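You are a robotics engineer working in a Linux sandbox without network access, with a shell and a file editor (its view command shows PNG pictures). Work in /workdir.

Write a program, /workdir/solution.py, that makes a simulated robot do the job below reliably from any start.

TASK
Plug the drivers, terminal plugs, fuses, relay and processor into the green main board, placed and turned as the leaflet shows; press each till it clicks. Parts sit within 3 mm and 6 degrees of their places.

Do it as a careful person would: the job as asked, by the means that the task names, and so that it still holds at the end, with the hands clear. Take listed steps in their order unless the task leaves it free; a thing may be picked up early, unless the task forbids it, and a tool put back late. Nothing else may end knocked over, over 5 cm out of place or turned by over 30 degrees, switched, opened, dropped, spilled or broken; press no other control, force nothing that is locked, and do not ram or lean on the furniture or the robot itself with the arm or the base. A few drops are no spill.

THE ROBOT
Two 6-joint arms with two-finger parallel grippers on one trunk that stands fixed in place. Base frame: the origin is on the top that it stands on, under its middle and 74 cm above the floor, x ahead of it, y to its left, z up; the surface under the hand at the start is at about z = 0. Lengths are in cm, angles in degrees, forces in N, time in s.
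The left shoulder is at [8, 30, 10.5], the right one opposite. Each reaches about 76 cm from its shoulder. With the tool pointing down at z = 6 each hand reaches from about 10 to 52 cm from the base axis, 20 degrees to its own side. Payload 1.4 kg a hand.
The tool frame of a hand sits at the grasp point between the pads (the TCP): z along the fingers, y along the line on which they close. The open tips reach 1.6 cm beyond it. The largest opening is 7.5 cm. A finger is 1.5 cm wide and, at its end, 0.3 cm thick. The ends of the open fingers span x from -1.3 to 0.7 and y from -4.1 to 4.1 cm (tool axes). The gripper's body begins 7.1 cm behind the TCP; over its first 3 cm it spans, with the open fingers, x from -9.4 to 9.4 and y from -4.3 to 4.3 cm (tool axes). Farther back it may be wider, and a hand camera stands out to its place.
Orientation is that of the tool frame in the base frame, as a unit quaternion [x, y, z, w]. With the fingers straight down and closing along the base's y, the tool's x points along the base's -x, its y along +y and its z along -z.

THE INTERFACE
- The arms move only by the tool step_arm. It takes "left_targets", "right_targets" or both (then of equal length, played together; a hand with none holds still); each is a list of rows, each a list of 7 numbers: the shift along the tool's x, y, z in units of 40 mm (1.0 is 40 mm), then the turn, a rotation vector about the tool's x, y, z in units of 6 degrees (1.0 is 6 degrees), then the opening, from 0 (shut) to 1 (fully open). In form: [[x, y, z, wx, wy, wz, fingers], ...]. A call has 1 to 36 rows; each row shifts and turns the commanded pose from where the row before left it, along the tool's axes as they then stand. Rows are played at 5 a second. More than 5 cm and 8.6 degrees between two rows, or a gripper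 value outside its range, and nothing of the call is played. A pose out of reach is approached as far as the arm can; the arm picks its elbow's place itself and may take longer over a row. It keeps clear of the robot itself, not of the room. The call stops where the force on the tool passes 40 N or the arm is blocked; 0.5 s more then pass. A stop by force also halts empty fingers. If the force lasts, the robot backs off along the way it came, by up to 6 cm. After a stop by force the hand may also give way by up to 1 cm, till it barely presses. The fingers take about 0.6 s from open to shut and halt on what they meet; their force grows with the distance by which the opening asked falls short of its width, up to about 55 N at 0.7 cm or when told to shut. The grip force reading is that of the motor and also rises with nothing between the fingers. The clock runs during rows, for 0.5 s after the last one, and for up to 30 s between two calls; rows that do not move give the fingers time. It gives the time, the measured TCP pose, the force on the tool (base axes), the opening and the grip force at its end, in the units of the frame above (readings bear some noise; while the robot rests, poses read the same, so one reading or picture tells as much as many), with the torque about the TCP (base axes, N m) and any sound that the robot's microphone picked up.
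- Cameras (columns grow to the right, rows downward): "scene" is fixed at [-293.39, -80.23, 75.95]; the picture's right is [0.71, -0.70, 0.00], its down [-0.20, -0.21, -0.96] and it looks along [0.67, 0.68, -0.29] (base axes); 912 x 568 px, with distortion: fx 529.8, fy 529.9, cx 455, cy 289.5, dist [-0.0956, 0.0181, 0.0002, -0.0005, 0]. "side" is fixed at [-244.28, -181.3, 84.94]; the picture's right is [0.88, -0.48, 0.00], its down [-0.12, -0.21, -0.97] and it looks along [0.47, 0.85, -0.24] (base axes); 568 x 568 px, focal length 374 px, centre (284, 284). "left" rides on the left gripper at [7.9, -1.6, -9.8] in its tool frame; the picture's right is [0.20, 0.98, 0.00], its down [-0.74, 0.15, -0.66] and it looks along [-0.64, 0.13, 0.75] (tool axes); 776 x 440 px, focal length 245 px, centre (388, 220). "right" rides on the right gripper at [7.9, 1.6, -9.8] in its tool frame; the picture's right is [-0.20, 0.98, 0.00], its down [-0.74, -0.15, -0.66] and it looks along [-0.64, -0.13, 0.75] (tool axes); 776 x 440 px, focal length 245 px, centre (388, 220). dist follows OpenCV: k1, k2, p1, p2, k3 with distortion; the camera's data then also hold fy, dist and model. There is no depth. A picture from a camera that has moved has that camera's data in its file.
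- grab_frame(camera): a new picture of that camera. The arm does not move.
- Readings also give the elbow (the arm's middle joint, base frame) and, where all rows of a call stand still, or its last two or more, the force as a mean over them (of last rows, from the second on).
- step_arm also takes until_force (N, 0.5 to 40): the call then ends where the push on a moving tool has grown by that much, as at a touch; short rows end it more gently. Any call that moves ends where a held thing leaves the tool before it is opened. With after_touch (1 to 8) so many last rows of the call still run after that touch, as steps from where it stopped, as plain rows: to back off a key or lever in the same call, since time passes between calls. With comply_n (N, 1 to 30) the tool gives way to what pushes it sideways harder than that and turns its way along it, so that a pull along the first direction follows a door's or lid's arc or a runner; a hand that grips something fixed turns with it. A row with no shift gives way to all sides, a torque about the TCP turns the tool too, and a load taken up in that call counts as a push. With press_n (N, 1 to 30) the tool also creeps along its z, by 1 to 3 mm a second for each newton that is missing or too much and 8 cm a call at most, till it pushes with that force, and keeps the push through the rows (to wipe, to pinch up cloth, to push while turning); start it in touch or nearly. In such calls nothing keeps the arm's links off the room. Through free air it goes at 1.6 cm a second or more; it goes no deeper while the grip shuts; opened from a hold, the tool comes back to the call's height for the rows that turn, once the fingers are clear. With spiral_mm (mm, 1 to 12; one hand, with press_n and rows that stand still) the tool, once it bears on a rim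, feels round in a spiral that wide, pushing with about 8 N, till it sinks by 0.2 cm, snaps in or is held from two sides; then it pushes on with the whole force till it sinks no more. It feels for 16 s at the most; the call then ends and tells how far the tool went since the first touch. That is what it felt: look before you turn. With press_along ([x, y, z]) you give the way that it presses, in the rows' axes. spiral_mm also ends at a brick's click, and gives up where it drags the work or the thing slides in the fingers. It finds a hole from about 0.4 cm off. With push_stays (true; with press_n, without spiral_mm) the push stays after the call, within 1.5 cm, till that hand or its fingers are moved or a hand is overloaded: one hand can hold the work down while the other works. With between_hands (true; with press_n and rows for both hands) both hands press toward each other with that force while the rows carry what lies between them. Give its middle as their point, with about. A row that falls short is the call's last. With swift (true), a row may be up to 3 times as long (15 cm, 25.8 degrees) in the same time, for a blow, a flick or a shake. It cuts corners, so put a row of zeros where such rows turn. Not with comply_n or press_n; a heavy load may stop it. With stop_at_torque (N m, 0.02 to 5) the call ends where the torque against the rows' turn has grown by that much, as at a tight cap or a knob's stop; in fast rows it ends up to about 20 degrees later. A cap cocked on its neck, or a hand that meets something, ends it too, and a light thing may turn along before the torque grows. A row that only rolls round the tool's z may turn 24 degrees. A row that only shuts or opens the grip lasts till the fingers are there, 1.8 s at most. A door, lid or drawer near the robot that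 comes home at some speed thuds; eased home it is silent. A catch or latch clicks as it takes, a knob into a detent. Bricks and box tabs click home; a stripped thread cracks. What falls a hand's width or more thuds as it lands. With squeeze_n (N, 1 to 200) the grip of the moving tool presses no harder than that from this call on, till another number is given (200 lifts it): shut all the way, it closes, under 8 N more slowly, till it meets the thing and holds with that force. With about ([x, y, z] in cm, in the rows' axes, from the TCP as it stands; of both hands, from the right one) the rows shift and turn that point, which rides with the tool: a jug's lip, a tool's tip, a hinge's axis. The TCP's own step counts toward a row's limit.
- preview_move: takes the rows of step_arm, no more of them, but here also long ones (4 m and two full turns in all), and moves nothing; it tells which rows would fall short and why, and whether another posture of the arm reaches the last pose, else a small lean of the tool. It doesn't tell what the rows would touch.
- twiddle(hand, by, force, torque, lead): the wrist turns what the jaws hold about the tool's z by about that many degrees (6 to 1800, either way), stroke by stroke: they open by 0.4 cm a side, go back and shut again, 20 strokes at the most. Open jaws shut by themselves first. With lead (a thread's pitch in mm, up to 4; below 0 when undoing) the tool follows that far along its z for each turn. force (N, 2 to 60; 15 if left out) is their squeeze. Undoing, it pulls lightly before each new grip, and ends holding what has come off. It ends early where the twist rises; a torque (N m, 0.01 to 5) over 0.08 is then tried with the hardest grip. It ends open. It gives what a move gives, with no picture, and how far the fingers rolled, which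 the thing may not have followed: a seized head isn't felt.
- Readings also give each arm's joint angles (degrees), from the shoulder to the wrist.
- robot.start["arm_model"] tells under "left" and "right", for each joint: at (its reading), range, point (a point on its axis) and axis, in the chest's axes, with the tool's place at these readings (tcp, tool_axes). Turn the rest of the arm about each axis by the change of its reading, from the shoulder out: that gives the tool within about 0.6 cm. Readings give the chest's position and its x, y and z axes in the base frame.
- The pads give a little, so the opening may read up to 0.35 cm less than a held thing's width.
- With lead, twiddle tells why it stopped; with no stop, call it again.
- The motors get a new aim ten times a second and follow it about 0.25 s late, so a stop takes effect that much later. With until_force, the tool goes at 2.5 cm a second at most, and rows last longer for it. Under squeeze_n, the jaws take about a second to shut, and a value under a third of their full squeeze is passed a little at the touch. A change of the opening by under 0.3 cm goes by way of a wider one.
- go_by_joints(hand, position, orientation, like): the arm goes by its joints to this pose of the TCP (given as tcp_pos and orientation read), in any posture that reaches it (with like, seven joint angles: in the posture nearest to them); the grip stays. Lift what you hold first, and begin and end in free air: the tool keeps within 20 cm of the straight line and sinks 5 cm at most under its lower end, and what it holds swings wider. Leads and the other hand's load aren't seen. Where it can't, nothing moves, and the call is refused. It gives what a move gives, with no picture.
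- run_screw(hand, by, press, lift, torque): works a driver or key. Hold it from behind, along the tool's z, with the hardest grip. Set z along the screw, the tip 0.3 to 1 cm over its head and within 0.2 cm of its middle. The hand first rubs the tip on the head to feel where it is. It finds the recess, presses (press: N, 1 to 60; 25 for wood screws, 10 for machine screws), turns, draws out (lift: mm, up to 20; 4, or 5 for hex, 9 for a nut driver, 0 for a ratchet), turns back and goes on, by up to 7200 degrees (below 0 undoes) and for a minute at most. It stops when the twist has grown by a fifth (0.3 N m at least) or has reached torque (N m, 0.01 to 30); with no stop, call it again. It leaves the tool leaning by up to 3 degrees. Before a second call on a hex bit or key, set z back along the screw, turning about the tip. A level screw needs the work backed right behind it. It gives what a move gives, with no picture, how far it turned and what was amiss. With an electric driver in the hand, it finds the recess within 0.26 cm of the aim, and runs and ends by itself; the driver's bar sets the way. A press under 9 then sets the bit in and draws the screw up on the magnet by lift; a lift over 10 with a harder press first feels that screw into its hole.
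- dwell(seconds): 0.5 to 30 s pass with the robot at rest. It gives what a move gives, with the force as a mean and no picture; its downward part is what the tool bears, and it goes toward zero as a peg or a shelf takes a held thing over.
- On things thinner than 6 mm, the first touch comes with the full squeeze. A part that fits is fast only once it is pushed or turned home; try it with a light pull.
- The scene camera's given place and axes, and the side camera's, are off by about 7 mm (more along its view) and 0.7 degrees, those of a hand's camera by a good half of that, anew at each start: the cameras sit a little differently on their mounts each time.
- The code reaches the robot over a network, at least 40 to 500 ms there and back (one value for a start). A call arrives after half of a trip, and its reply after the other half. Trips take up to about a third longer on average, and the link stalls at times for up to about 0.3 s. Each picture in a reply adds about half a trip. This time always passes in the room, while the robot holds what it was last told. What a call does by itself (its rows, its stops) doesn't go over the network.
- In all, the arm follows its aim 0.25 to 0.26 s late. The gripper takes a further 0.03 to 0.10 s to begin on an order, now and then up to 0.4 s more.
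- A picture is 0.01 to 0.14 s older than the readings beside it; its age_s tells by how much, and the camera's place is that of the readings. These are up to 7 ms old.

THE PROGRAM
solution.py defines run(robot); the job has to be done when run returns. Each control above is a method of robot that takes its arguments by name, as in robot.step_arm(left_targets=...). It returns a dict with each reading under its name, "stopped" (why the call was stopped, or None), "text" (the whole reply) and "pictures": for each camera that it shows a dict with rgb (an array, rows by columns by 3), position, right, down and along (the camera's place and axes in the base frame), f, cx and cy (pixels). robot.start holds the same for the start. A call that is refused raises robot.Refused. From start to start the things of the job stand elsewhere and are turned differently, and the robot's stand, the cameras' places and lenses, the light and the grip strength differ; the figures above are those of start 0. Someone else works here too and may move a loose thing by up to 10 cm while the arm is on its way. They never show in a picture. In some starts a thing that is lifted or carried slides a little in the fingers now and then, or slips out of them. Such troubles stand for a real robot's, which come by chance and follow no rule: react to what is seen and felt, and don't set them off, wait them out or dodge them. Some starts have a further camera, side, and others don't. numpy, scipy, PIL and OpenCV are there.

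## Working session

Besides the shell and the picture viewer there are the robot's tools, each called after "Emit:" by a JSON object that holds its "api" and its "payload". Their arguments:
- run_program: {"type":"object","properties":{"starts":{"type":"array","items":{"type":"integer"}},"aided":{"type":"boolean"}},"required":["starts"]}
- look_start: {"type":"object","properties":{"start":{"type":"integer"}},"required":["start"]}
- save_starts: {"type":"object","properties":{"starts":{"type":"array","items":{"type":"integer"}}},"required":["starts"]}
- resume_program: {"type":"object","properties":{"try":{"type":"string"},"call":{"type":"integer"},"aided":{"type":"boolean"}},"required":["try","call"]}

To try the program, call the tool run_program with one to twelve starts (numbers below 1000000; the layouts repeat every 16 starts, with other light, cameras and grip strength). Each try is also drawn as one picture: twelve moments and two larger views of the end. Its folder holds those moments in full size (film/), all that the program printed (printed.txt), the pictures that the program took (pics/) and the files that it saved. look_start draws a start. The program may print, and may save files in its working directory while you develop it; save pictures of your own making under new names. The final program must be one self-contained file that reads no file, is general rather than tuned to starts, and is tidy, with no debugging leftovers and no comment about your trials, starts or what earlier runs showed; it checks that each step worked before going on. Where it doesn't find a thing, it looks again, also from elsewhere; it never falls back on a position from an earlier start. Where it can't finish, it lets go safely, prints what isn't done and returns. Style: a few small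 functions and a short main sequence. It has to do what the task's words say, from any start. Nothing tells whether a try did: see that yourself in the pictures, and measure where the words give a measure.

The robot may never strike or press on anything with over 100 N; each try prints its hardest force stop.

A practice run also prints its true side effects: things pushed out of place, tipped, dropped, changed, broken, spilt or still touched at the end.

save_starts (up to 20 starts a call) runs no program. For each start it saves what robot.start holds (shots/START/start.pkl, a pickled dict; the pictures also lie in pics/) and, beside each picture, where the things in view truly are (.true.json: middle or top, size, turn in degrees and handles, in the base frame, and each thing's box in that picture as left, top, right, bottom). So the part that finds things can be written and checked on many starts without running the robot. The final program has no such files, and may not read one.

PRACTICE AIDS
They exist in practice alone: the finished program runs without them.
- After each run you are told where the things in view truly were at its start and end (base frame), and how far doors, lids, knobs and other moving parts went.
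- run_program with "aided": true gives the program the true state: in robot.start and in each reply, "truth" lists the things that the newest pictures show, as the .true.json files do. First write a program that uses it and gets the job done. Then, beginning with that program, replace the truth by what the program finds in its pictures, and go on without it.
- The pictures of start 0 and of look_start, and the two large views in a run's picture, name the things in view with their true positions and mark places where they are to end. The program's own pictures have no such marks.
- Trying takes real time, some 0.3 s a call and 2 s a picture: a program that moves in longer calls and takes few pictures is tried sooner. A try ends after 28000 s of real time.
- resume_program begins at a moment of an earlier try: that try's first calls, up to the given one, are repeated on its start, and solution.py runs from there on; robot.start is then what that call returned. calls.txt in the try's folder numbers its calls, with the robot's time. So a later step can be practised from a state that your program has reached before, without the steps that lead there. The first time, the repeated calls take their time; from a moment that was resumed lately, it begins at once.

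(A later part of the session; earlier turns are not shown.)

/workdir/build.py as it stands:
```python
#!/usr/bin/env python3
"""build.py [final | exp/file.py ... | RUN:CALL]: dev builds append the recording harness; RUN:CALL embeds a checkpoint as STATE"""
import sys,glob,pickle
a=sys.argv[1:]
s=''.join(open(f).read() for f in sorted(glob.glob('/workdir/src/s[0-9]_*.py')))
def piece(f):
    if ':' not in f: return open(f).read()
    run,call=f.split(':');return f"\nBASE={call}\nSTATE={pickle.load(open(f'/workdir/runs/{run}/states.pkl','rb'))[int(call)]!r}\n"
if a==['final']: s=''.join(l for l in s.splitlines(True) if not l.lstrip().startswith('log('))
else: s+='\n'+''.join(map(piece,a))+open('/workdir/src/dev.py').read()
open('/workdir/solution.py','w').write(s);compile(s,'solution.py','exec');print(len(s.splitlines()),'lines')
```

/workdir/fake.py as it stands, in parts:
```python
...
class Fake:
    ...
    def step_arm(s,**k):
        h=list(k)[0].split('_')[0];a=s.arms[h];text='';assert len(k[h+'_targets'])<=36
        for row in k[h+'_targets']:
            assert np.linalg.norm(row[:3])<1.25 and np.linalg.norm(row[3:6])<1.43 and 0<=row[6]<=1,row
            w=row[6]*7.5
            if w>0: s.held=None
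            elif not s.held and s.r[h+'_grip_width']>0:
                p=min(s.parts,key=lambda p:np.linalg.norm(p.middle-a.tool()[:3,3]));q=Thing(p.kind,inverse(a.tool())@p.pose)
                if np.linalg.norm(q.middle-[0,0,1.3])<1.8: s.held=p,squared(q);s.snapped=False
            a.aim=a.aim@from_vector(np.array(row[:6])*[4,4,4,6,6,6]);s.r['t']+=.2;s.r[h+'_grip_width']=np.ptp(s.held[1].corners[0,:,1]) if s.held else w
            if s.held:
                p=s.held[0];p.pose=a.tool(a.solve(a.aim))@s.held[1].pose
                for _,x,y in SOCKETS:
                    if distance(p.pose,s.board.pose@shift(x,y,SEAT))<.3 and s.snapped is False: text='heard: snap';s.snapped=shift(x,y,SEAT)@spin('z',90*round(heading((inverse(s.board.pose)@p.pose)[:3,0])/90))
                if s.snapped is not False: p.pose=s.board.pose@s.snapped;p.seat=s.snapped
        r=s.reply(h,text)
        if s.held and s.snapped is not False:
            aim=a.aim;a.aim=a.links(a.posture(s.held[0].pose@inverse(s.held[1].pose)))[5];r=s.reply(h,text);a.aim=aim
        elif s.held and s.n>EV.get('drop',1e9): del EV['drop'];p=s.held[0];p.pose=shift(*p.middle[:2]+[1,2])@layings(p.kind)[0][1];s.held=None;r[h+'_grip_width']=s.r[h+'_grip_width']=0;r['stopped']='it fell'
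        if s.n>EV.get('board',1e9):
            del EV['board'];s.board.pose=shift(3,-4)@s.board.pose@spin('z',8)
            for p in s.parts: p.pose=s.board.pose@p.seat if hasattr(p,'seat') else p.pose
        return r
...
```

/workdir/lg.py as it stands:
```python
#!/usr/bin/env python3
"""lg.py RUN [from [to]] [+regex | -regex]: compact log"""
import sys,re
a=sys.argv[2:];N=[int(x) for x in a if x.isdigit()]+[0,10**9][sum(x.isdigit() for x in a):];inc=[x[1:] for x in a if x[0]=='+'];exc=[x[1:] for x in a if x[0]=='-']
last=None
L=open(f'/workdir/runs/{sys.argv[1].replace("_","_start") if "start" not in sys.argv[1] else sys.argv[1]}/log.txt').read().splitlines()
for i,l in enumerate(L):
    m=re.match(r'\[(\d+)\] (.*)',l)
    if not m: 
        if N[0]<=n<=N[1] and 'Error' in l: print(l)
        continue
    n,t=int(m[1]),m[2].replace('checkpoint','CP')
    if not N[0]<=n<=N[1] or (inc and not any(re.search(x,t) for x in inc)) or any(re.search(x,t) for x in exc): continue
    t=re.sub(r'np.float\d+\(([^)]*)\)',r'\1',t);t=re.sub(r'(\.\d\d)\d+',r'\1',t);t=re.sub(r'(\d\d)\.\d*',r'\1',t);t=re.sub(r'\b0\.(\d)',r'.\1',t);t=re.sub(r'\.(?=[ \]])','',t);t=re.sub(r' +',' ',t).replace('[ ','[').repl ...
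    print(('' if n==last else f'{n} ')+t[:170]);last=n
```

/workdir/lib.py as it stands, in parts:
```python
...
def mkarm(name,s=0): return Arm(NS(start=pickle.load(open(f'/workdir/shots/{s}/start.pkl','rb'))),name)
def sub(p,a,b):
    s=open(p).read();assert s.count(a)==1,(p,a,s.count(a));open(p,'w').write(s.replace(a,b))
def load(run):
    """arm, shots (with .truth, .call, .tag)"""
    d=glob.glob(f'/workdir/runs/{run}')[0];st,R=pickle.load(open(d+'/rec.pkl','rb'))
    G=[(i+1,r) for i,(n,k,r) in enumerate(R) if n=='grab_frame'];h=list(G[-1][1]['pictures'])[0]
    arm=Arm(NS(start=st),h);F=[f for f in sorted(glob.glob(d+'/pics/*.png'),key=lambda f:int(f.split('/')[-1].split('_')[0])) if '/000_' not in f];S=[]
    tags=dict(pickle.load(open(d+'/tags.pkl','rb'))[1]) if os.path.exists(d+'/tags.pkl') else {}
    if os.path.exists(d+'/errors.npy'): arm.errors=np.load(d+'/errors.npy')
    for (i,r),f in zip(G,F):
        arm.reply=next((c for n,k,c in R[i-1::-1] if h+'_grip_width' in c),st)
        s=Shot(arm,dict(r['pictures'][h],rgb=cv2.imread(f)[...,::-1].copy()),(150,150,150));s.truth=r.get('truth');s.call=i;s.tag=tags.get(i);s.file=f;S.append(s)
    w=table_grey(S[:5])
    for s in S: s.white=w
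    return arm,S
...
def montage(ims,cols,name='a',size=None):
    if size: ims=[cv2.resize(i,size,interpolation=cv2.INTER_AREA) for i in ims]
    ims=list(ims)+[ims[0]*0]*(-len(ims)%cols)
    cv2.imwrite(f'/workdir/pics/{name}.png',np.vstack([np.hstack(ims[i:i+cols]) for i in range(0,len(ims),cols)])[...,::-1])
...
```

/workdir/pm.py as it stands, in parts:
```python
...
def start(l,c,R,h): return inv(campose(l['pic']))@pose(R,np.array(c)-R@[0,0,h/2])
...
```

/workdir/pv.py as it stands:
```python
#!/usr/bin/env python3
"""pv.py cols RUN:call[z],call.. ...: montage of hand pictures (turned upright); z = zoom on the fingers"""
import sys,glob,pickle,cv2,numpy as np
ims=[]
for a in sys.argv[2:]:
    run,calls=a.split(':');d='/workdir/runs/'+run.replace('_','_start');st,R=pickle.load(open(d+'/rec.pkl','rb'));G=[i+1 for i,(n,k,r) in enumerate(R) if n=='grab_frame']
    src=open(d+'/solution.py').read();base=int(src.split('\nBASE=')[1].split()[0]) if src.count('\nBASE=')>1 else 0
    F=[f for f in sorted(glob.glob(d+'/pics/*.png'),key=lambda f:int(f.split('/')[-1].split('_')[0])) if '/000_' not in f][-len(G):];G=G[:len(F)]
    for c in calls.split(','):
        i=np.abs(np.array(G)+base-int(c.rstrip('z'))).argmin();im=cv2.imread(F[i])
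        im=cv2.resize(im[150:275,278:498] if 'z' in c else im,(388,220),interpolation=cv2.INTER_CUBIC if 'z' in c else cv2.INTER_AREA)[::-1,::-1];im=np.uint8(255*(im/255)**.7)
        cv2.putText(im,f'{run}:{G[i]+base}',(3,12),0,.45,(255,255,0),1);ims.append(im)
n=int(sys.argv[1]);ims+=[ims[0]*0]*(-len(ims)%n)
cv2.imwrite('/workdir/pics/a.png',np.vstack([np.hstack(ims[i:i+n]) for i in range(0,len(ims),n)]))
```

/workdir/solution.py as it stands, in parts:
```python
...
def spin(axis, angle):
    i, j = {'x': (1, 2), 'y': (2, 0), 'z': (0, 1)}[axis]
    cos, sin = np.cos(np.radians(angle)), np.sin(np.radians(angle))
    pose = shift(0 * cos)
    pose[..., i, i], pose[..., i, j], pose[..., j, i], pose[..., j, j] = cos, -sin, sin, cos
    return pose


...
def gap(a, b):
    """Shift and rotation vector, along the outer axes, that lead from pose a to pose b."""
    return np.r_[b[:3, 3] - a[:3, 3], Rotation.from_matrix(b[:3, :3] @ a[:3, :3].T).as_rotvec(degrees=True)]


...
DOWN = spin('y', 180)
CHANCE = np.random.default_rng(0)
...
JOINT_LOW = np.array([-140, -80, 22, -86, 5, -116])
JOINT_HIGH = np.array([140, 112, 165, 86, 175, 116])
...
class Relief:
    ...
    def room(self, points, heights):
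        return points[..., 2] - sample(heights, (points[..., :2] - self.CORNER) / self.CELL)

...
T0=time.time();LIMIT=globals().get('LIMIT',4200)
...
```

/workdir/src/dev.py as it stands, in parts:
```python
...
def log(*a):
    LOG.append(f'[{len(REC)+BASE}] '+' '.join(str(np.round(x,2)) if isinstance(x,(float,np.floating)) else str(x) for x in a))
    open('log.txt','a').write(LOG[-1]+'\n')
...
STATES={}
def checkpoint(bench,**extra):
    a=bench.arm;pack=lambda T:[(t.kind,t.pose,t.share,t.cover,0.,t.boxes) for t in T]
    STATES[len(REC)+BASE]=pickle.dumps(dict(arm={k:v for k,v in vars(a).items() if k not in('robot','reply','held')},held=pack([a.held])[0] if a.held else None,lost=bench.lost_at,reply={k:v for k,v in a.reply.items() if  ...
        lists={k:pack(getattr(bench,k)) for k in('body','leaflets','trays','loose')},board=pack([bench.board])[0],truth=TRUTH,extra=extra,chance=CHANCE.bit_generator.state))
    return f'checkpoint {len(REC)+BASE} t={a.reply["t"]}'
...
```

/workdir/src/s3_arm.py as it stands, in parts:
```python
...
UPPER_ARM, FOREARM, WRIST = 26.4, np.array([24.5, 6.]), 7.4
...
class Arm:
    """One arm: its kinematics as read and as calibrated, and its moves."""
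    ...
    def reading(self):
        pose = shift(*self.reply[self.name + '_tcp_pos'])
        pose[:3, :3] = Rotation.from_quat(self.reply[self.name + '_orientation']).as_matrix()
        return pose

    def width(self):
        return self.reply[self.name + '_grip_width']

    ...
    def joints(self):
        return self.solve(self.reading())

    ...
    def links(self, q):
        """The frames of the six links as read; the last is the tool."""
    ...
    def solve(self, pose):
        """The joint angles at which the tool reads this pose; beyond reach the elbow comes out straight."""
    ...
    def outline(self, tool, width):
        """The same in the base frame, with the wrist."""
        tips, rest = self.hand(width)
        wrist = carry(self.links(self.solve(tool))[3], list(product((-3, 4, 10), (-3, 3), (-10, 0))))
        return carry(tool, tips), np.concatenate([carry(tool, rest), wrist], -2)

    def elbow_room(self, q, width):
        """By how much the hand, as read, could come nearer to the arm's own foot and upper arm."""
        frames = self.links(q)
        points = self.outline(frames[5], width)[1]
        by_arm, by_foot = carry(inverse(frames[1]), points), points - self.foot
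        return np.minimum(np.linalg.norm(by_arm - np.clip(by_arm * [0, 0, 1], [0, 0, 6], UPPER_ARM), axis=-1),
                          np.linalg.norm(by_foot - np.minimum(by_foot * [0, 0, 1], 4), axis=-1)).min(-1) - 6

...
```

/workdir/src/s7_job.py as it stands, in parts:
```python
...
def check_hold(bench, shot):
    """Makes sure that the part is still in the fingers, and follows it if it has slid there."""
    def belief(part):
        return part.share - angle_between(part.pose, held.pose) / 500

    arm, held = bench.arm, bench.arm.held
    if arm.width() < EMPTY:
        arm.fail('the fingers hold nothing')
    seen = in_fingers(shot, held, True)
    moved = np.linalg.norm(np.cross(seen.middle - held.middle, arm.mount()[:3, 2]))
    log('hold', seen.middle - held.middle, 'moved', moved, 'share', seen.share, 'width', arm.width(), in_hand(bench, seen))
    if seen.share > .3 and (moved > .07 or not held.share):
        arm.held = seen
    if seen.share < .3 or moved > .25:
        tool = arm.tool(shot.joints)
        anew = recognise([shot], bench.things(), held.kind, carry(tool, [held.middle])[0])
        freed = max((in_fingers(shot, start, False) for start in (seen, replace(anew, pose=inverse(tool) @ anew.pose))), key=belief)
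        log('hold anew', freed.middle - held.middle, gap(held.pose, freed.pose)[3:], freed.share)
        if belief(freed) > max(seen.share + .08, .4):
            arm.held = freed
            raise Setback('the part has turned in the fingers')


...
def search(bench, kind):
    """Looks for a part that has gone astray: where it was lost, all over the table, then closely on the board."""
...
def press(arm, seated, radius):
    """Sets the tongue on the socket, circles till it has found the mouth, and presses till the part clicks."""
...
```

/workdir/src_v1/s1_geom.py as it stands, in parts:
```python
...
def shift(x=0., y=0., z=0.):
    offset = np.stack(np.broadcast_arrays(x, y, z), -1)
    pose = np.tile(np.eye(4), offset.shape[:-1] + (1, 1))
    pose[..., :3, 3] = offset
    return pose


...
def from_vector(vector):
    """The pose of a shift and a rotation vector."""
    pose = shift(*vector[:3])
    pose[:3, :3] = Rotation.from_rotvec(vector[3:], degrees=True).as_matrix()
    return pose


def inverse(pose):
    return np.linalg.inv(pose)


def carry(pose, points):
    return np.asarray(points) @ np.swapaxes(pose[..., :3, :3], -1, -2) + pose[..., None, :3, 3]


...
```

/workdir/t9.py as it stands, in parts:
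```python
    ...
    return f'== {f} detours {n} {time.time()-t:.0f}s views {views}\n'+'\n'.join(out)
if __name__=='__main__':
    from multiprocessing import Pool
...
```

Emit:
{"api": "run_program", "payload": {"starts": [0,3,4,12], "aided": true}}

```text
start 0: the program ran to its end; ended at 2025 s after 675 calls; force stops 0; side effects: none; picture: runs/019_start0/film.png
truly, at the start (base frame, cm): green main board middle [39.7, 21.1, 1.4], turned 133.0 degrees; motor driver middle [43.5, 45.5, 1.2], turned -7.0 degrees; motor driver middle [54.9, 29.8, 1.2], turned -103.0 degrees; motor driver middle [45.9, 34.3, 1.2], turned -149.0 degrees; motor driver middle [75.9, 38.9, 1.2], turned -29.0 degrees; motor driver middle [73.5, 32.0, 1.2], turned 137.0 degrees; motor driver middle [71.1, 40.8, 1.1], turned 171.0 degrees; terminal plug middle [16.5, -5.5, 1.3], turned 104.0 degrees; terminal plug middle [60.2, 14.3, 0.7], turned -49.0 degrees; plug-in fuse middle [55.5, 11.6, 0.4], turned 167.0 degrees; plug-in fuse middle [66.2, 35.2, 1.8], turned -55.0 degrees; power relay middle [15.8, 10.0, 2.6], turned 153.0 degrees; processor module middle [12.0, 14.4, 1.0], turned -156.0 degrees; drive unit parts board middle [59.2, 39.1, 1.0], turned -135.0 degrees; drive unit parts board middle [23.1, 3.0, 1.0], turned -135.0 degrees; drive unit leaflet middle [62.1, -2.1, 13.3], turned -133.0 degrees
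truly, at the end (base frame, cm): green main board middle [39.7, 21.1, 1.4], turned 133.0 degrees; motor driver middle [75.9, 38.9, 1.2], turned -29.0 degrees; motor driver middle [74.6, 32.9, 1.1], turned 119.0 degrees; plug-in fuse middle [55.5, 11.6, 0.4], turned 167.0 degrees; plug-in fuse middle [66.2, 35.2, 1.8], turned -55.0 degrees; power relay middle [15.8, 10.0, 2.6], turned 153.0 degrees; processor module middle [12.0, 14.4, 1.0], turned -156.0 degrees; drive unit parts board middle [59.2, 39.1, 1.0], turned -135.0 degrees; drive unit parts board middle [23.1, 3.0, 1.0], turned -135.0 degrees; drive unit leaflet middle [62.1, -2.2, 13.3], turned -133.0 degrees
truly, parts that move: brown mailer left outer wall turns from 90 (shut) to 0 (open) degrees: -0 at the start, -0 to -0 on the way, -0 at the end; brown mailer front wall turns from 90 (shut) to 0 (open) degrees: 0 at the start, 0 to 0 on the way, 0 at the end; brown mailer left inner wall turns from 90 (shut) to 0 (open) degrees: 0 at the start, 0 to 0 on the way, 0 at the end; brown mailer lid turns from 90 (shut) to 0 (open) degrees: -0 at the start, -0 to -0 on the way, -0 at the end; brown mailer left lid wing turns from 90 (shut) to 0 (open) degrees: 0 at the start, 0 to 0 on the way, 0 at the end
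TimeoutError: dev limit
real 2702 s, cpu 779 s

start 3: the program ran to its end; ended at 1578 s after 742 calls; force stops 0; side effects: controller driver3 is still touched; picture: runs/019_start3/film.png
truly, at the start (base frame, cm): green main board middle [26.7, 34.0, 1.4], turned 134.0 degrees; motor driver middle [56.0, 59.0, 1.2], turned -49.0 degrees; motor driver middle [50.4, 30.5, 1.2], turned 45.0 degrees; motor driver middle [51.9, 61.9, 1.2], turned -129.0 degrees; motor driver middle [40.9, 39.1, 1.2], turned 21.0 degrees; terminal plug middle [25.4, -5.9, 1.3], turned 64.0 degrees; terminal plug middle [21.5, -4.2, 1.3], turned -126.0 degrees; plug-in fuse middle [58.5, 28.0, 0.4], turned 28.0 degrees; power relay middle [41.2, 12.2, 1.6], turned -52.0 degrees; processor module middle [42.4, 21.9, 1.0], turned 17.0 degrees; drive unit parts board middle [14.0, 9.7, 1.0], turned -143.0 degrees; drive unit parts board middle [52.1, 46.2, 1.0], turned -135.0 degrees; drive unit leaflet middle [54.7, 7.1, 13.3], turned -134.0 degrees
truly, at the end (base frame, cm): green main board middle [25.7, 34.5, 1.4], turned 132.0 degrees; motor driver middle [29.9, 29.3, 3.2], turned -48.0 degrees; motor driver middle [32.8, 26.0, 3.2], turned 132.0 degrees; motor driver middle [51.9, 61.9, 1.2], turned -129.0 degrees; motor driver middle [23.9, 35.8, 3.2], turned -47.0 degrees; motor driver middle [40.9, 39.1, 1.2], turned 21.0 degrees; motor driver middle [67.0, 44.9, 1.1], turned 92.0 degrees; terminal plug middle [14.1, 38.7, 3.2], turned 132.0 degrees; terminal plug middle [22.9, 28.9, 3.2], turned 132.0 degrees; terminal plug middle [20.0, 32.2, 3.2], turned 133.0 degrees; terminal plug middle [28.8, 22.4, 3.2], turned 132.0 degrees; terminal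 plug middle [25.9, 25.7, 3.2], turned 132.0 degrees; terminal plug middle [17.0, 35.5, 3.2], turned 132.0 degrees; plug-in fuse middle [55.6, 43.1, 1.4], turned 150.0 degrees; plug-in fuse middle [58.5, 28.0, 0.4], turned 28.0 degrees; power relay middle [41.2, 12.2, 1.6], turned -52.0 degrees
TimeoutError: dev limit
real 2700 s, cpu 459 s

start 4: the program ran to its end; ended at 1690 s after 828 calls; force stops 0; side effects: none; picture: runs/019_start4/film.png
truly, at the start (base frame, cm): green main board middle [33.0, -32.0, 1.4], turned -45.0 degrees; motor driver middle [45.1, -22.2, 1.2], turned -143.0 degrees; motor driver middle [31.7, -13.9, 1.2], turned 48.0 degrees; motor driver middle [16.7, -0.2, 1.7], turned -163.0 degrees; motor driver middle [20.8, -37.9, 1.2], turned -17.0 degrees; motor driver middle [24.4, 3.0, 1.2], turned -167.0 degrees; motor driver middle [11.6, -7.8, 2.2], turned 85.0 degrees; terminal plug middle [47.6, -62.8, 0.7], turned -75.0 degrees; terminal plug middle [59.0, -36.2, 2.3], turned 46.0 degrees; terminal plug middle [38.2, -52.8, 1.3], turned 30.0 degrees; terminal plug middle [47.2, -50.1, 2.3], turned -131.0 degrees; terminal plug middle [59.5, -55.6, 0.7], turned -127.0 degrees; plug-in fuse middle [38.8, -18.0, 0.4], turned 77.0 degrees; plug-in fuse middle [16.8, -11.4, 1.4], turned -120.0 degrees; power relay middle [67.3, -36.9, 1.4], turned 143.0 degrees; processor module middle [64.3, -55.0, 1.0], turned -149.0 degrees
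truly, at the end (base frame, cm): green main board middle [32.8, -32.3, 1.4], turned -44.0 degrees; motor driver middle [28.3, -27.4, 3.2], turned -43.0 degrees; motor driver middle [25.2, -24.4, 3.2], turned -43.0 degrees; motor driver middle [41.0, -39.6, 3.2], turned 135.0 degrees; motor driver middle [34.7, -33.5, 3.2], turned 137.0 degrees; motor driver middle [31.5, -30.4, 3.2], turned 136.0 degrees; motor driver middle [37.8, -36.6, 3.2], turned -44.0 degrees; terminal plug middle [44.7, -35.7, 3.2], turned -44.0 degrees; terminal plug middle [35.3, -26.6, 3.2], turned -43.0 degrees; terminal plug middle [28.9, -20.5, 3.2], turned -43.0 degrees; terminal plug middle [41.6, -32.6, 3.2], turned -44.0 degrees; terminal plug middle [38.4, -29.6, 3.2], turned -44.0 degrees; plug-in fuse middle [21.7, -28.2, 3.4], turned 136.0 degrees; plug-in fuse middle [25.6, -32.0, 3.4], turned 137.0 degrees; power relay middle [30.0, -36.3, 3.6], turned -44.0 degrees; processor module middle [35.8, -41.8, 3.0], turned -44.0 degrees
Not done: [] 1689.7
real 2589 s, cpu 439 s

start 12: the program ran to its end; ended at 2000 s after 801 calls; force stops 0; side effects: none; picture: runs/019_start12/film.png
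truly, at the start (base frame, cm): green main board middle [32.1, -36.4, 1.4], turned 52.0 degrees; motor driver middle [45.3, -14.8, 1.2], turned 123.0 degrees; terminal plug middle [59.5, -27.3, 1.3], turned -32.0 degrees; terminal plug middle [39.9, -58.0, 1.3], turned -32.0 degrees; terminal plug middle [53.2, -22.5, 1.3], turned 134.0 degrees; terminal plug middle [50.1, -19.0, 1.3], turned -5.0 degrees; terminal plug middle [69.8, -50.3, 1.3], turned -134.0 degrees; power relay middle [64.2, -53.9, 1.6], turned -93.0 degrees; processor module middle [43.8, -62.7, 1.0], turned 47.0 degrees; drive unit parts board middle [53.5, -44.5, 1.0], turned -43.0 degrees; drive unit parts board middle [17.5, -11.5, 1.0], turned -45.0 degrees
truly, at the end (base frame, cm): green main board middle [31.6, -36.2, 1.4], turned 50.0 degrees; motor driver middle [24.2, -44.4, 3.2], turned 50.0 degrees; motor driver middle [27.0, -41.0, 3.2], turned -130.0 degrees; terminal plug middle [20.1, -40.9, 3.2], turned 50.0 degrees; terminal plug middle [22.9, -37.5, 3.2], turned 49.0 degrees; plug-in fuse middle [28.4, -47.5, 3.4], turned 50.0 degrees; plug-in fuse middle [31.8, -43.4, 3.4], turned 50.0 degrees; power relay middle [35.8, -38.6, 3.6], turned 50.0 degrees; processor module middle [34.7, -63.2, 1.0], turned 41.0 degrees; drive unit parts board middle [53.5, -44.5, 1.0], turned -43.0 degrees; drive unit parts board middle [17.5, -11.6, 1.0], turned -45.0 degrees
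truly, parts that move: brown mailer left outer wall turns from 90 (shut) to 0 (open) degrees: -0 at the start, -0 to -0 on the way, -0 at the end; brown mailer left inner wall turns from 90 (shut) to 0 (open) degrees: 0 at the start, 0 to 0 on the way, 0 at the end; brown mailer lid turns from 90 (shut) to 0 (open) degrees: -0 at the start, -0 to -0 on the way, -0 at the end
solution.py:1554: RuntimeWarning: invalid value encountered in arccos
  s+=f" | d {P.middle-t['centre']} tilt {np.degrees(np.arccos(P.pose[2,2])):.0f}/{t['tilt']} dyaw {(heading(P.pose[:3,0])-t['yaw']+per/2)%per-per/2:.0f}"
TimeoutError: dev limit
real 2700 s, cpu 410 s
```

```bash
cd /workdir && sed -i 's/np.arccos(P.pose\[2,2\])/np.arccos(np.clip(P.pose[2,2],-1,1))/' src/dev.py && cat > sm.py <<'E'
#!/usr/bin/env python3
"""sm.py RUNPREFIX [all]: per socket events. P pick L lay D drag i press(no click) I press+click c check R resurvey U upset a hold-anew; setbacks in ()"""
import sys,re,glob
for d in sorted(glob.glob('/workdir/runs/'+sys.argv[1].replace('_','_start')+('' if '_' in sys.argv[1] else '_*')),key=lambda d:int(d.split('start')[1])):
    rows=[];t=0;head='';snap=0
    for l in open(d+'/log.txt'):
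        m=re.match(r'\[(\d+)\] (.*)',l)
        if not m:
            if 'Error' in l and 'raise' not in l: head+=l.strip()[:60]
            continue
        n,s=int(m[1]),m[2];e=''
        if s.startswith('checkpoint'):
            t=float(re.search(r't=([\d.]+)',s)[1]);k=s[s.index('('):] if '(' in s else 'x'
            if not rows or rows[-1][0]!=k: rows.append([k,n,t,''])
        elif s.startswith('at grip'): e='P'
        elif s.startswith('laid'): e='L'
        elif s.startswith('drag'): e='D' if float(s.split()[1])<100 else 'd'
        elif s.startswith('press 5'): e='I' if snap else 'i';snap=0
        elif 'heard: snap' in s:
            if rows and rows[-1][3].endswith('i') and n-last<5: rows[-1][3]=rows[-1][3][:-1]+'I'
            else: snap=1
        elif s.startswith('SAYS heard'): e='{'+s[12:20]+'}'
        elif s.startswith('check '): e='c'
        elif s.startswith('leaflet'): e='R'
        elif s.startswith('hold anew'): e='a'
        elif s.startswith('upset') and int(s.split()[1])>40: e='U'
        elif s.startswith('SETBACK'): e=f"({n}:{'-'.join([w for w in s.split()[1:] if w not in('the','part','is','has','in','it','a','does','of')][:2])})"
        elif s.startswith('RESULT'): head+=s[6:]
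        if s.startswith('press'): last=n
        if rows: rows[-1][3]+=e
    print('==',d.split('/')[-1],len(rows),'sockets t',t,head)
    out=[f"{i+1}{r[0][2:5]}@{r[1]} {r[3][:230]}" for i,r in enumerate(rows) if len(sys.argv)>2 or not re.fullmatch('(PL){0,2}PIcc?',r[3])]
    if out: print('  '+' | '.join(out))
E
chmod +x sm.py; ./sm.py 019 all
```

```text
== 019_start0 12 sockets t 1997.6 TimeoutError: dev limit
  1plu@37 (43:no-longer)PIc | 2plu@76 PIc | 3plu@103 PIc | 4plu@129 PIc | 5plu@156 PLPLPIc | 6plu@223 PLPIc | 7red@267 PIc | 8red@295 PIc | 9red@323 DDDDDDDDDDDDDDDDDDDD | 10blu@483 PIc | 11blu@512 P(522:something-way)Pa(535:turned-fingers)LPIc | 12blu@569 P(582:fingers-hold)P(598:something-way)DDDDDDDDDD
== 019_start3 19 sockets t 1576.9 TimeoutError: dev limit
  1plu@37 Pa(50:turned-fingers)LPaIc | 2plu@82 PIc | 3plu@107 PIc | 4plu@132 Pi(152:arm-fell)I(163:arm-fell){pop}Ic | 5plu@179 PIc | 6plu@203 PIc | 7red@227 PIc | 8red@251 PiIc | 9red@289 P(308:main-board)I(317:arm-fell)(319:arm-fell)(321:arm-fell)(323:arm-fell)(325:arm-fell)(327:arm-fell)(329:arm-fell)(331:arm-fell)(333:arm-fell)(335:arm-fell)(337:arm-fell)(339:arm-fell)(341:arm-fell)(343:arm-fell)(345:arm-fell)(3 | 10blu@351 (353:arm-fell)(355:arm-fell)(357:arm-fell)(359:arm-fell)(361:arm-fell)(363:arm-fell)(365:arm-fell)(367:arm-fell)(369:arm-fell)(371:arm-fell)(373:arm-fell)(375:arm-fell)(377:arm-fell)(379:arm-fell)(381:arm-fell)(383:arm-fell)(385:a | 11blu@391 (393:arm-fell)(395:arm-fell)(397:arm-fell)(399:arm-fell)(401:arm-fell)(403:arm-fell)(405:arm-fell)(407:arm-fell)(409:arm-fell)(411:arm-fell)(413:arm-fell)(415:arm-fell)(417:arm-fell)(419:arm-fell)(421:arm-fell)(423:arm-fell)(425:a | 12blu@431 (433:arm-fell)(435:arm-fell)(437:arm-fell)(439:arm-fell)(441:arm-fell)(443:arm-fell)(445:arm-fell)(447:arm-fell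)(449:arm-fell)(451:arm-fell)(453:arm-fell)(455:arm-fell)(457:arm-fell)(459:arm-fell)(461:arm-fell)(463:arm-fell)(465:a | 13yel@471 (473:arm-fell)(475:arm-fell)(477:arm-fell)(479:arm-fell)(481:arm-fell)(483:arm-fell)(485:arm-fell)(487:arm-fell)(489:arm-fell)(491:arm-fell)(493:arm-fell)(495:arm-fell)(497:arm-fell)(499:arm-fell)(501:arm-fell)(503:arm-fell)(505:a | 14ora@511 (513:arm-fell)(515:arm-fell)(517:arm-fell)(519:arm-fell)(521:arm-fell)(523:arm-fell)(525:arm-fell)(527:arm-fell)(529:arm-fell)(531:arm-fell)(533:arm-fell)(535:arm-fell)(537:arm-fell)(539:arm-fell)(541:arm-fell)(543:arm-fell)(545:a | 15rel@551 (553:arm-fell)(555:arm-fell)(557:arm-fell)(559:arm-fell)(561:arm-fell)(563:arm-fell)(565:arm-fell)(567:arm-fell)(569:arm-fell)(571:arm-fell)(573:arm-fell)(575:arm-fell)(577:arm-fell)(579:arm-fell)(581:arm-fell)(583:arm-fell)(585:a | 16pro@591 (593:arm-fell)(595:arm-fell)(597:arm-fell)(599:arm-fell)(601:arm-fell)(603:arm-fell)(605:arm-fell)(607:arm-fell)(609:arm-fell)(611:arm-fell)(613:arm-fell)(615:arm-fell)(617:arm-fell)(619:arm-fell)(621:arm-fell)(623:arm-fell)(625:a | 17red@631 (633:arm-fell)(635:arm-fell)(637:arm-fell)(639:arm-fell)(641:arm-fell)(643:arm-fell)(645:arm-fell)(647:arm-fell)(649:arm-fell)(651:arm-fell)(653:arm-fell)(655:arm-fell)(657:arm-fell)(659:arm-fell)(661:arm-fell)(663:arm-fell)(665:a | 18blu@671 (673:arm-fell)(675:arm-fell)(677:arm-fell)(679:arm-fell)(681:arm-fell)(683:arm-fell)(685:arm-fell)(687:arm-fell)(689:arm-fell)(691:arm-fell)(693:arm-fell)(695:arm-fell)(697:arm-fell)(699:arm-fell)(701:arm-fell)(703:arm-fell)(705:a | 19blu@711 (713:arm-fell)(715:arm-fell)(717:arm-fell)(719:arm-fell)(721:arm-fell)(723:arm-fell)(725:arm-fell)(727:arm-fell)(729:arm-fell)(731:arm-fell)(733:arm-fell)(735:arm-fell)(737:arm-fell)(739:arm-fell)(741:arm-fell)
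== 019_start4 17 sockets t 1668.7 
  1plu@37 PIc | 2plu@62 (68:no-longer)PIc | 3plu@98 PIc | 4plu@124 PLPIc | 5plu@167 PLPIc | 6plu@210 PLPIc | 7red@254 PIc | 8red@279 PIc | 9red@304 PIc | 10blu@328 PaIc | 11blu@356 PIc | 12blu@382 PIc | 13yel@410 PLPa(442:turned-fingers)i(451:arm-fell)i(463:arm-fell)I(474:arm-fell){pop}LPa(494:turned-fingers)LPLPaLP(556:arm-fell)(564:arm-fell)(572:arm-fell)(580:arm-fell)LP | 14ora@602 LPLPIc | 15rel@650 PLPLPIc | 16pro@710 PaiIc | 17yel@749 Pa(767:arm-fell)(775:arm-fell)(783:arm-fell)(791:arm-fell)LP(815:main-board)Ic
== 019_start12 16 sockets t 1987.0 TimeoutError: dev limit
  1plu@37 PaIc | 2plu@64 PIc | 3plu@89 PIc | 4plu@117 PIc | 5plu@143 PaLPa(179:turned-fingers)aIc | 6plu@193 PaLPIc | 7red@241 P(260:main-board)Ic | 8red@274 PIc | 9red@300 (305:arm-fell)PaIc | 10blu@333 PIc | 11blu@359 PIc | 12blu@386 PLPIc | 13yel@432 PLPaLPaLP(506:main-board)I(517:stopped-row){pop}(524:main-board)LPaLPLPLPIc | 14ora@608 PLP(646:main-board)(650:main-board)(657:main-board)LPLPLPIc | 15rel@728 PaLPIc | 16pro@773 R(799:no-longer)
```

```bash
cd /workdir && python3 - <<'E'
from lib import *
sub('sm.py',"        if rows: rows[-1][3]+=e","        if rows: rows[-1][3]+='.' if e[:1]=='(' and rows[-1][3].rstrip('.').endswith(e.split(':')[1]) else e")
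E
./lg.py 019_3 146 153 -^stock -^hold| cut -c1-170; ./lg.py 019_3 310 321 -^stock -^hold -^CP| cut -c1-170;  ./lg.py 019_4 436 452 -^stock -^CP| cut -c1-170; grep -h "^\[\(317\|319\|152\)\] SAYS" runs/019_start3/log.txt | cut -c60-400; grep -h "^\[\(451\|474\|556\|767\)\] SAYS" runs/019_start4/log.txt | cut -c60-400
```

```text
149 sight [-.03 .03 1.33 .09 .16 .27] .76 d [-.01 .02 .12] tilt 0/1 dyaw -1
151 press 5 [-6.1, .9, 9.4] [-.07 .02 .41 -.28 .03 .11]
152 SAYS left hand out of reach, approached as far as the arm can: row 3 (row 3: the arm would meet the robot's body; short by .5 cm and 1.0 degrees)
SETBACK the arm fell short
CP 152 t=428 ('plug', 2.20, 5.8)
153 seat [13] True [-59 -23 152 63 58 70]
310 sight [-.2 -.12 3.57 .01 .18 -.12] .7 d [-.05 -.09 -0] tilt 0/1 dyaw -0
313 sight [.14 -.01 1.24 -.05 -.1 .08] .62 d [.04 -.12 .07] tilt 0/1 dyaw 0
315 press 5 [-.2, 2.5, 9.4] [-.1 -.15 .31 -.07 .18 -.29]
316 press 10 [1.8, .6, 9.6] [-.14 -.18 .07 -.35 .42 -.09]
317 SAYS left hand out of reach, approached as far as the arm can: row 2 (row 2: the arm would meet the robot's body; short by .6 cm and 1.0 degrees) | heard: snap
SETBACK the arm fell short
318 seat [29 324] True [-1 -44 155 39 116 31]
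319 SAYS left hand out of reach, approached as far as the arm can: row 1 (row 1: the arm would meet the robot's body; short by 2.9 cm and .0 degrees)
SETBACK the arm fell short
320 seat [40 324] True [-1 -44 155 39 116 31]
rest 11 up [0 0 1] [33 51] [-51 6 125 32 52 -62]
321 SAYS left hand out of reach, approached as far as the arm can: row 1 (row 1: the arm would meet the robot's body; short by 3.5 cm and .0 degrees)
SETBACK the arm fell short
439 at grip [.23 0 .31 .3 -.4 -.55]
442 hold [.29 -.07 .22] moved .37 share .21 width 2.82 tilt 90/90 dyaw 0
hold anew [.41 -.06 -.12] [0 -15 -.06] .52
SETBACK the part has turned in the fingers
seat [320 6.91] True [-14 -48 152 52 61 -56]
444 hold [.08 0 .05] moved .09 share .73 width 2.82 tilt 0/16 dyaw -0
sight [.34 .15 3.19 -.34 -.22 -.24] .56 d [-.09 -.08 -.07] tilt 0/16 dyaw -0
447 hold [-.02 -.01 .03] moved .01 share .61 width 2.82 tilt 0/15 dyaw 1
sight [.01 .16 1.39 .12 .18 -.82] .4 d [0 .04 -.07] tilt 0/15 dyaw 0
449 press 5 [-.3, -.4, 6.7] [-.8 -.19 -.32 -.76 2.31 -.51]
450 press 10 [-2.8, -.7, 10] [-.9 -.11 -.4 -.75 2.45 -.36]
451 SAYS right hand out of reach, approached as far as the arm can: row 2 (row 2: the arm would meet the robot's body; short by .5 cm and 1.0 degrees)
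SETBACK the arm fell short
452 seat [320 17] True [-14 -48 152 53 60 -56]
 arm can: row 3 (row 3: the arm would meet the robot's body; short by 0.5 cm and 1.0 degrees)
 arm can: row 2 (row 2: the arm would meet the robot's body; short by 0.6 cm and 1.0 degrees) | heard: snap
 arm can: row 1 (row 1: the arm would meet the robot's body; short by 2.9 cm and 0.0 degrees)
e arm can: row 2 (row 2: the arm would meet the robot's body; short by 0.5 cm and 1.0 degrees)
e arm can: row 2 (row 2: the arm would meet the robot's body; short by 0.5 cm and 1.0 degrees) | heard: snap
e arm can: row 3 (row 3: the arm would meet the robot's body; short by 0.5 cm and 1.0 degrees)
e arm can: row 4 (row 4: the arm would meet the robot's body; short by 0.3 cm and 1.0 degrees)
```

```bash
cd /workdir && cat >> lib.py <<'E'
def commanded(run,call):
    """arm, the poses that this call commanded (assuming aim=reading after cut calls), and the reply"""
    run=run.replace('_','_start');st,R=pickle.load(open(f'/workdir/runs/{run}/rec.pkl','rb'));h=[k for n,k,r in R if n=='grab_frame'][0]['camera'];arm=Arm(NS(start=st),h);aim=arm.aim
    for i,(n,k,r) in enumerate(R[:call]):
        if 'refused' in r or n in('grab_frame','preview_move'): continue
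        P=[aim];arm.reply=r
        if n=='go_by_joints' and k['hand']==h: aim=shift(*k['position']);aim[:3,:3]=Rotation.from_quat(k['orientation']).as_matrix()
        for row in k.get(h+'_targets',[]): aim=aim@from_vector(np.array(row[:6])*[4,4,4,6,6,6]);P.append(aim)
        if r['stopped'] or 'out of reach' in r['text']: aim=arm.reading()
    return arm,np.array(P),r
E
cat > t.py <<'E'
from lib import *
for run,c in (('019_3',152),('019_3',163),('019_3',317),('019_3',319),('019_3',321),('019_4',451),('019_4',474),('019_4',556),('019_4',767),('019_12',305)):
    a,P,r=commanded(run,c);k=int(re.search(r'row (\d+)',r['text'])[1]);q=a.solve(P[k-1:k+1]);w=a.width()
    pts=a.outline(P[k],w)[1];d=np.linalg.norm((pts-a.foot)[:,:2],axis=1)+10*(pts[:,2]>16)
    print(run,c,'room',a.elbow_room(q,w),'read',a.elbow_room(a.joints(),w).round(1),'q',q[1].round(),'w',w,'near',d.min().round(1),carry(inverse(P[k]),pts)[d.argmin()].round(),'z',pts[d.argmin(),2].round(1))
print(commanded('019_3',319)[2]['text'][:700])
E
export OMP_NUM_THREADS=1; python3 t.py; ./pv.py 3 019_3:310,313 019_4:447
```

```text
019_3 152 room [1.59 1.58] read 1.4 q [-59. -23. 154.  59.  65.  71.] w 1.31 near 7.6 [-5.  5. -6.] z 6.5
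019_3 163 room [1.65 1.63] read 1.5 q [-61. -21. 153.  59.  68.  68.] w 1.31 near 7.6 [-3.  4. -6.] z 7.2
019_3 317 room [-0.26 -0.53] read 2.0 q [ -0. -42. 158.  46. 112.  31.] w 1.96 near 5.5 [ 9. -0. -9.] z 5.2
019_3 319 room [1.99 2.13] read 1.9 q [ -0. -43. 146.  48. 116.  32.] w 1.96 near 8.1 [  9.  -0. -12.] z 12.0
019_3 321 room [1.91 2.11] read 1.9 q [ -0. -43. 146.  48. 116.  32.] w 1.96 near 8.1 [  9.  -0. -12.] z 12.1
019_4 451 room [-0.96 -1.25] read 0.7 q [-14. -47. 154.  60.  64. -57.] w 2.82 near 4.7 [ 1.  4. -9.] z 10.9
019_4 474 room [-0.73 -1.02] read 0.9 q [-13. -47. 155.  58.  64. -55.] w 2.82 near 5.0 [ 1.  4. -9.] z 10.5
019_4 556 room [2.27 2.27] read 2.1 q [ 75. -14. 151.  64. 127. -57.] w 0.75 near 8.3 [-3.  5. -9.] z 10.7
019_4 767 room [1.85 1.84] read 2.1 q [ 71. -19. 153.  62. 126. -64.] w 0.79 near 7.8 [-3.  4. -9.] z 10.5
019_12 305 room [2.05 0.56] read 1.2 q [-41. -16. 137.  75.  90.  24.] w 5.67 near 6.7 [ 1. -4. -2.] z 9.1
t: 840.6
left_tcp_pos: [23.01, 35.14, 4.2]
left_orientation: [-0.312, 0.894, 0.141, 0.291]
left_ft_force: [3.1, 2.7, -2.0]
left_ft_torque: [0.16, -0.1, -0.03]
left_grip_width: 1.96
left_finger_force: 60.4
left_joint angles: [-0.2, -42.8, 0.0, 154.2, 39.9, 115.5, 31.6]
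left_elbow: [-10.09, 29.83, 29.69]
left hand out of reach, approached as far as the arm can: row 1 (row 1: the arm would meet the robot's body; short by 2.9 cm and 0.0 degrees)
right_tcp_pos: [26.41, -24.87, 12.55]
right_orientation: [0.0, 1.0, 0.0, -0.01]
right_ft_force: [0.4, 0.4, 0.2]
right_ft_torque: [0.02, -0.01, 0.02]
right_grip_width: 7.51
right_finger_force: 0.1
right_joint angles: [11.5, -3.1, 0.0, 107.7, 76.5, 89.7, 1
```

View /workdir/pics/a.png

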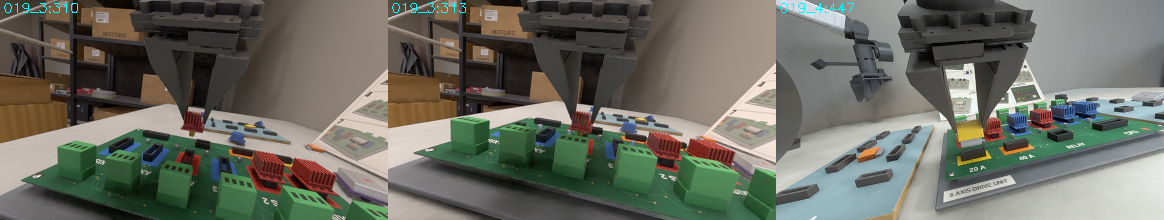

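```bash
cd /workdir && grep -n -i -B3 -A10 preview exp/lim.py | head -40; python3 - <<'E'
import pickle
P=pickle.load(open('/workdir/runs/015_start2/prev.pkl','rb'));print(len(P))
for p in P[3:6]: print([x for x in p if isinstance(x,str)])
E
```

```text
63
["left hand would fall short: row 25, 26, 27, 28, 29, 30, 31, 32 (row 25: the arm would meet the robot's body; short by 0.5 cm and 0.0 degrees; no clear posture reaches the last pose from here)"]
['left hand would fall short: row 1, 2, 3, 4, 5, 6, 7, 8, 9, 10, 11, 27, 28, 29, 30, 31, 32 (row 1: joint 4 at its end (1 is at the shoulder); short by 2.0 cm and 14.0 degrees; no clear posture reaches the last pose from here)']
["left hand would fall short: row 21, 22, 23, 24, 25, 26, 27, 28, 29, 30, 31, 32 (row 21: the arm would meet the robot's body; short by 0.5 cm and 0.0 degrees; no clear posture reaches the last pose from here)"]
```

```bash
cd /workdir && cat > exp/self.py <<'E'


LIMIT=700
def run(robot):
    A=[Arm(robot,n) for n in('left','right')];out=[]
    while time.time()-T0<600:
        rows={};PP={}
        for a in A:
            while True:
                t=spin('z',CHANCE.uniform(0,360))
                pose=shift(*a.foot[:2])@spin('z',a.side*CHANCE.uniform(-20,50))@shift(np.arange(45,0,-.25),CHANCE.uniform(-18,18),CHANCE.uniform(1,14))@t@spin('y',65*CHANCE.uniform()**.6)@inverse(t)@spin('z',CHANCE.uniform(0,360))@DOWN
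                p=pose[CHANCE.integers(40,100)];q=a.solve(p);way=spin('z',-a.side*q[0])[:3,0]
                pose=shift(*np.outer(way,-np.arange(-10,30,.25)))@p;q=a.solve(pose);ok=((q>JOINT_LOW+1)&(q<JOINT_HIGH-1)).all(1)&(np.abs(q[:,0]+20)<45);room=a.elbow_room(q,7.5)
                i=np.argmax(room<4.5)
                if i and ok[i:i+12].all() and i+30<len(q) and room[i:i+30][ok[i:i+30]].min()<2.5 and a.outline(pose[i],5.)[1][:,2].min()>-1: break
            P=[a.aim,shift(*way*8+[0,0,3])@pose[i],*pose[i:i+30],shift(*way*4)@pose[i]];w=CHANCE.uniform(0,1);PP[a.name]=(pose[i:i+30],w*7.5)
            rows[a.name+'_targets']=[np.r_[gap(np.eye(4),inverse(s)@e)/[4,4,4,6,6,6],w].tolist() for s,e in zip(P,P[1:])]
        try: out.append((PP,robot.robot.preview_move(**rows)['text']))
        except robot.Refused as e: out.append((PP,'REFUSED '+str(e)))
    pickle.dump(out,open('prev.pkl','wb'));print(len(out))
E
./build.py exp/self.py; cat > t.py <<'E'
from lib import *
G={};exec(open('solution.py').read().replace('T0<600','T0<3'),G);os.chdir('/tmp')
G['run'](NS(start=pickle.load(open('/workdir/shots/0/start.pkl','rb')),Refused=KeyError,preview_move=lambda **k:dict(text='')))
E
python3 t.py
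```

```text
1618 lines
113
real 3 s, cpu 3 s
```

Emit:
{"api": "run_program", "payload": {"starts": [12], "aided": true}}

```text
start 12: the program ran to its end; ended at 423 s after 873 calls; force stops 0; side effects: none; picture: runs/020_start12/film.png
truly, at the start (base frame, cm): green main board middle [32.1, -36.4, 1.4], turned 52.0 degrees; motor driver middle [45.3, -14.8, 1.2], turned 123.0 degrees; terminal plug middle [59.5, -27.3, 1.3], turned -32.0 degrees; terminal plug middle [39.9, -58.0, 1.3], turned -32.0 degrees; terminal plug middle [53.2, -22.5, 1.3], turned 134.0 degrees; terminal plug middle [50.1, -19.0, 1.3], turned -5.0 degrees; terminal plug middle [69.8, -50.3, 1.3], turned -134.0 degrees; power relay middle [64.2, -53.9, 1.6], turned -93.0 degrees; processor module middle [43.8, -62.7, 1.0], turned 47.0 degrees; drive unit parts board middle [53.5, -44.5, 1.0], turned -43.0 degrees; drive unit parts board middle [17.5, -11.5, 1.0], turned -45.0 degrees
truly, at the end (base frame, cm): green main board middle [32.1, -36.4, 1.4], turned 52.0 degrees; motor driver middle [45.3, -14.8, 1.2], turned 123.0 degrees; terminal plug middle [59.5, -27.3, 1.3], turned -32.0 degrees; terminal plug middle [39.9, -58.0, 1.3], turned -32.0 degrees; terminal plug middle [53.2, -22.5, 1.3], turned 134.0 degrees; terminal plug middle [50.1, -19.0, 1.3], turned -5.0 degrees; terminal plug middle [69.8, -50.3, 1.3], turned -134.0 degrees; power relay middle [64.2, -53.9, 1.6], turned -93.0 degrees; processor module middle [43.8, -62.7, 1.0], turned 47.0 degrees; drive unit parts board middle [53.5, -44.5, 1.0], turned -43.0 degrees; drive unit parts board middle [17.5, -11.5, 1.0], turned -45.0 degrees
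873
real 600 s, cpu 26 s
```

```bash
cd /workdir && cat > sc.py <<'E'
from lib import *
from collections import Counter
A={h:mkarm(h) for h in('left','right')};D=[];why=Counter()
for PP,text in pickle.load(open('runs/020_start12/prev.pkl','rb')):
    for h,(P,w) in PP.items():
        l=[x for x in text.splitlines() if x.startswith(h)];a=A[h];q=a.solve(P)
        m=re.search(r'\(row (\d+): ([^;]*)',l[0]) if l else None
        why[(h,re.sub(r'\d','',m[2])[:30] if m else (l[0][:30] if l else text[:40]),bool(m) and int(m[1])>3)]+=1
        if not l: continue
        if not m: D.append((h,q[-1],w,0));continue
        k=int(m[1])-2
        if 1<k<30: D.append((h,q[k-2],w,int('body' in m[2])))
Q={h:np.array([d[1] for d in D if d[0]==h]) for h in A};W={h:np.array([d[2] for d in D if d[0]==h]) for h in A};H={h:np.array([d[3] for d in D if d[0]==h])>0 for h in A}
if __name__=='__main__':
    print(why)
    import matplotlib
E
export OMP_NUM_THREADS=1; python3 sc.py 2>&1 | tail -5 | cut -c1-900; cat > t.py <<'E'
from sc import *
ims=[]
for h,a in A.items():
    q,w=Q[h][H[h]],W[h][H[h]];r=a.elbow_room(q,w);print(h,len(r),np.percentile(r,[1,10,50,90,99]))
    T=a.links(q)[5];pts=a.outline(T,w)[1];F=a.links(q)
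    by_arm, by_foot = carry(inverse(F[1]), pts), pts - a.foot
    d=np.minimum(np.linalg.norm(by_arm - np.clip(by_arm * [0, 0, 1], [0, 0, 6], UPPER_ARM), axis=-1),np.linalg.norm(by_foot - np.minimum(by_foot * [0, 0, 1], 4), axis=-1))
    i=d.argmin(1);p=pts[np.arange(len(q)),i][:,None];l=carry(inverse(F[0]),p)[:,0];t=carry(inverse(T),p)[:,0]
    for X,Y in ((l[:,0],l[:,2]),(l[:,0],l[:,1]),(t[:,0]+CHANCE.normal(0,.3,len(t)),t[:,2]+8+CHANCE.normal(0,.3,len(t)))):
        im=np.full((400,400,3),255,np.uint8);cv2.line(im,(200,0),(200,399),(200,200,200));cv2.line(im,(0,200),(399,200),(200,200,200))
        for x,y,v in zip(X,Y,r): cv2.circle(im,(int(200+x*14),int(200-y*14)),2,cv2.applyColorMap(np.uint8([[np.clip(110+v*50,0,255)]]),cv2.COLORMAP_JET)[0,0,::-1].tolist(),-1)
        ims.append(im)
montage(ims,3)
E
python3 t.py
```

```text
Counter({('left', "the arm would meet the robot's", True): 544, ('right', "the arm would meet the robot's", True): 514, ('right', 'joint  at its end ( is at the ', False): 105, ('left', 'every row is in reach', False): 81, ('right', 'every row is in reach', False): 81, ('left', 'joint  at its end ( is at the ', False): 58, ('left', 'right hand would fall short: row 24, 25,', False): 17, ('left', 'right hand would fall short: row 18, 19,', False): 17, ('right', 'left hand would fall short: row 20, 21, ', False): 15, ('right', 'left hand would fall short: row 21, 22, ', False): 14, ('right', 'left hand would fall short: row 19, 20, ', False): 13, ('left', 'right hand would fall short: row 19, 20,', False): 13, ('right', 'left hand would fall short: row 18, 19, ', False): 12, ('left', 'right hand would fall short: row 29, 30,', False): 12, ('right', 'left hand would fall short: row 26, 27, 
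Traceback (most recent call last):
  File "/workdir/sc.py", line 16, in <module>
    import matplotlib
ModuleNotFoundError: No module named 'matplotlib'
left 544 [-1.47 -0.55  0.79  2.51  4.39]
right 514 [-1.81 -0.65  0.79  2.39  4.22]
```

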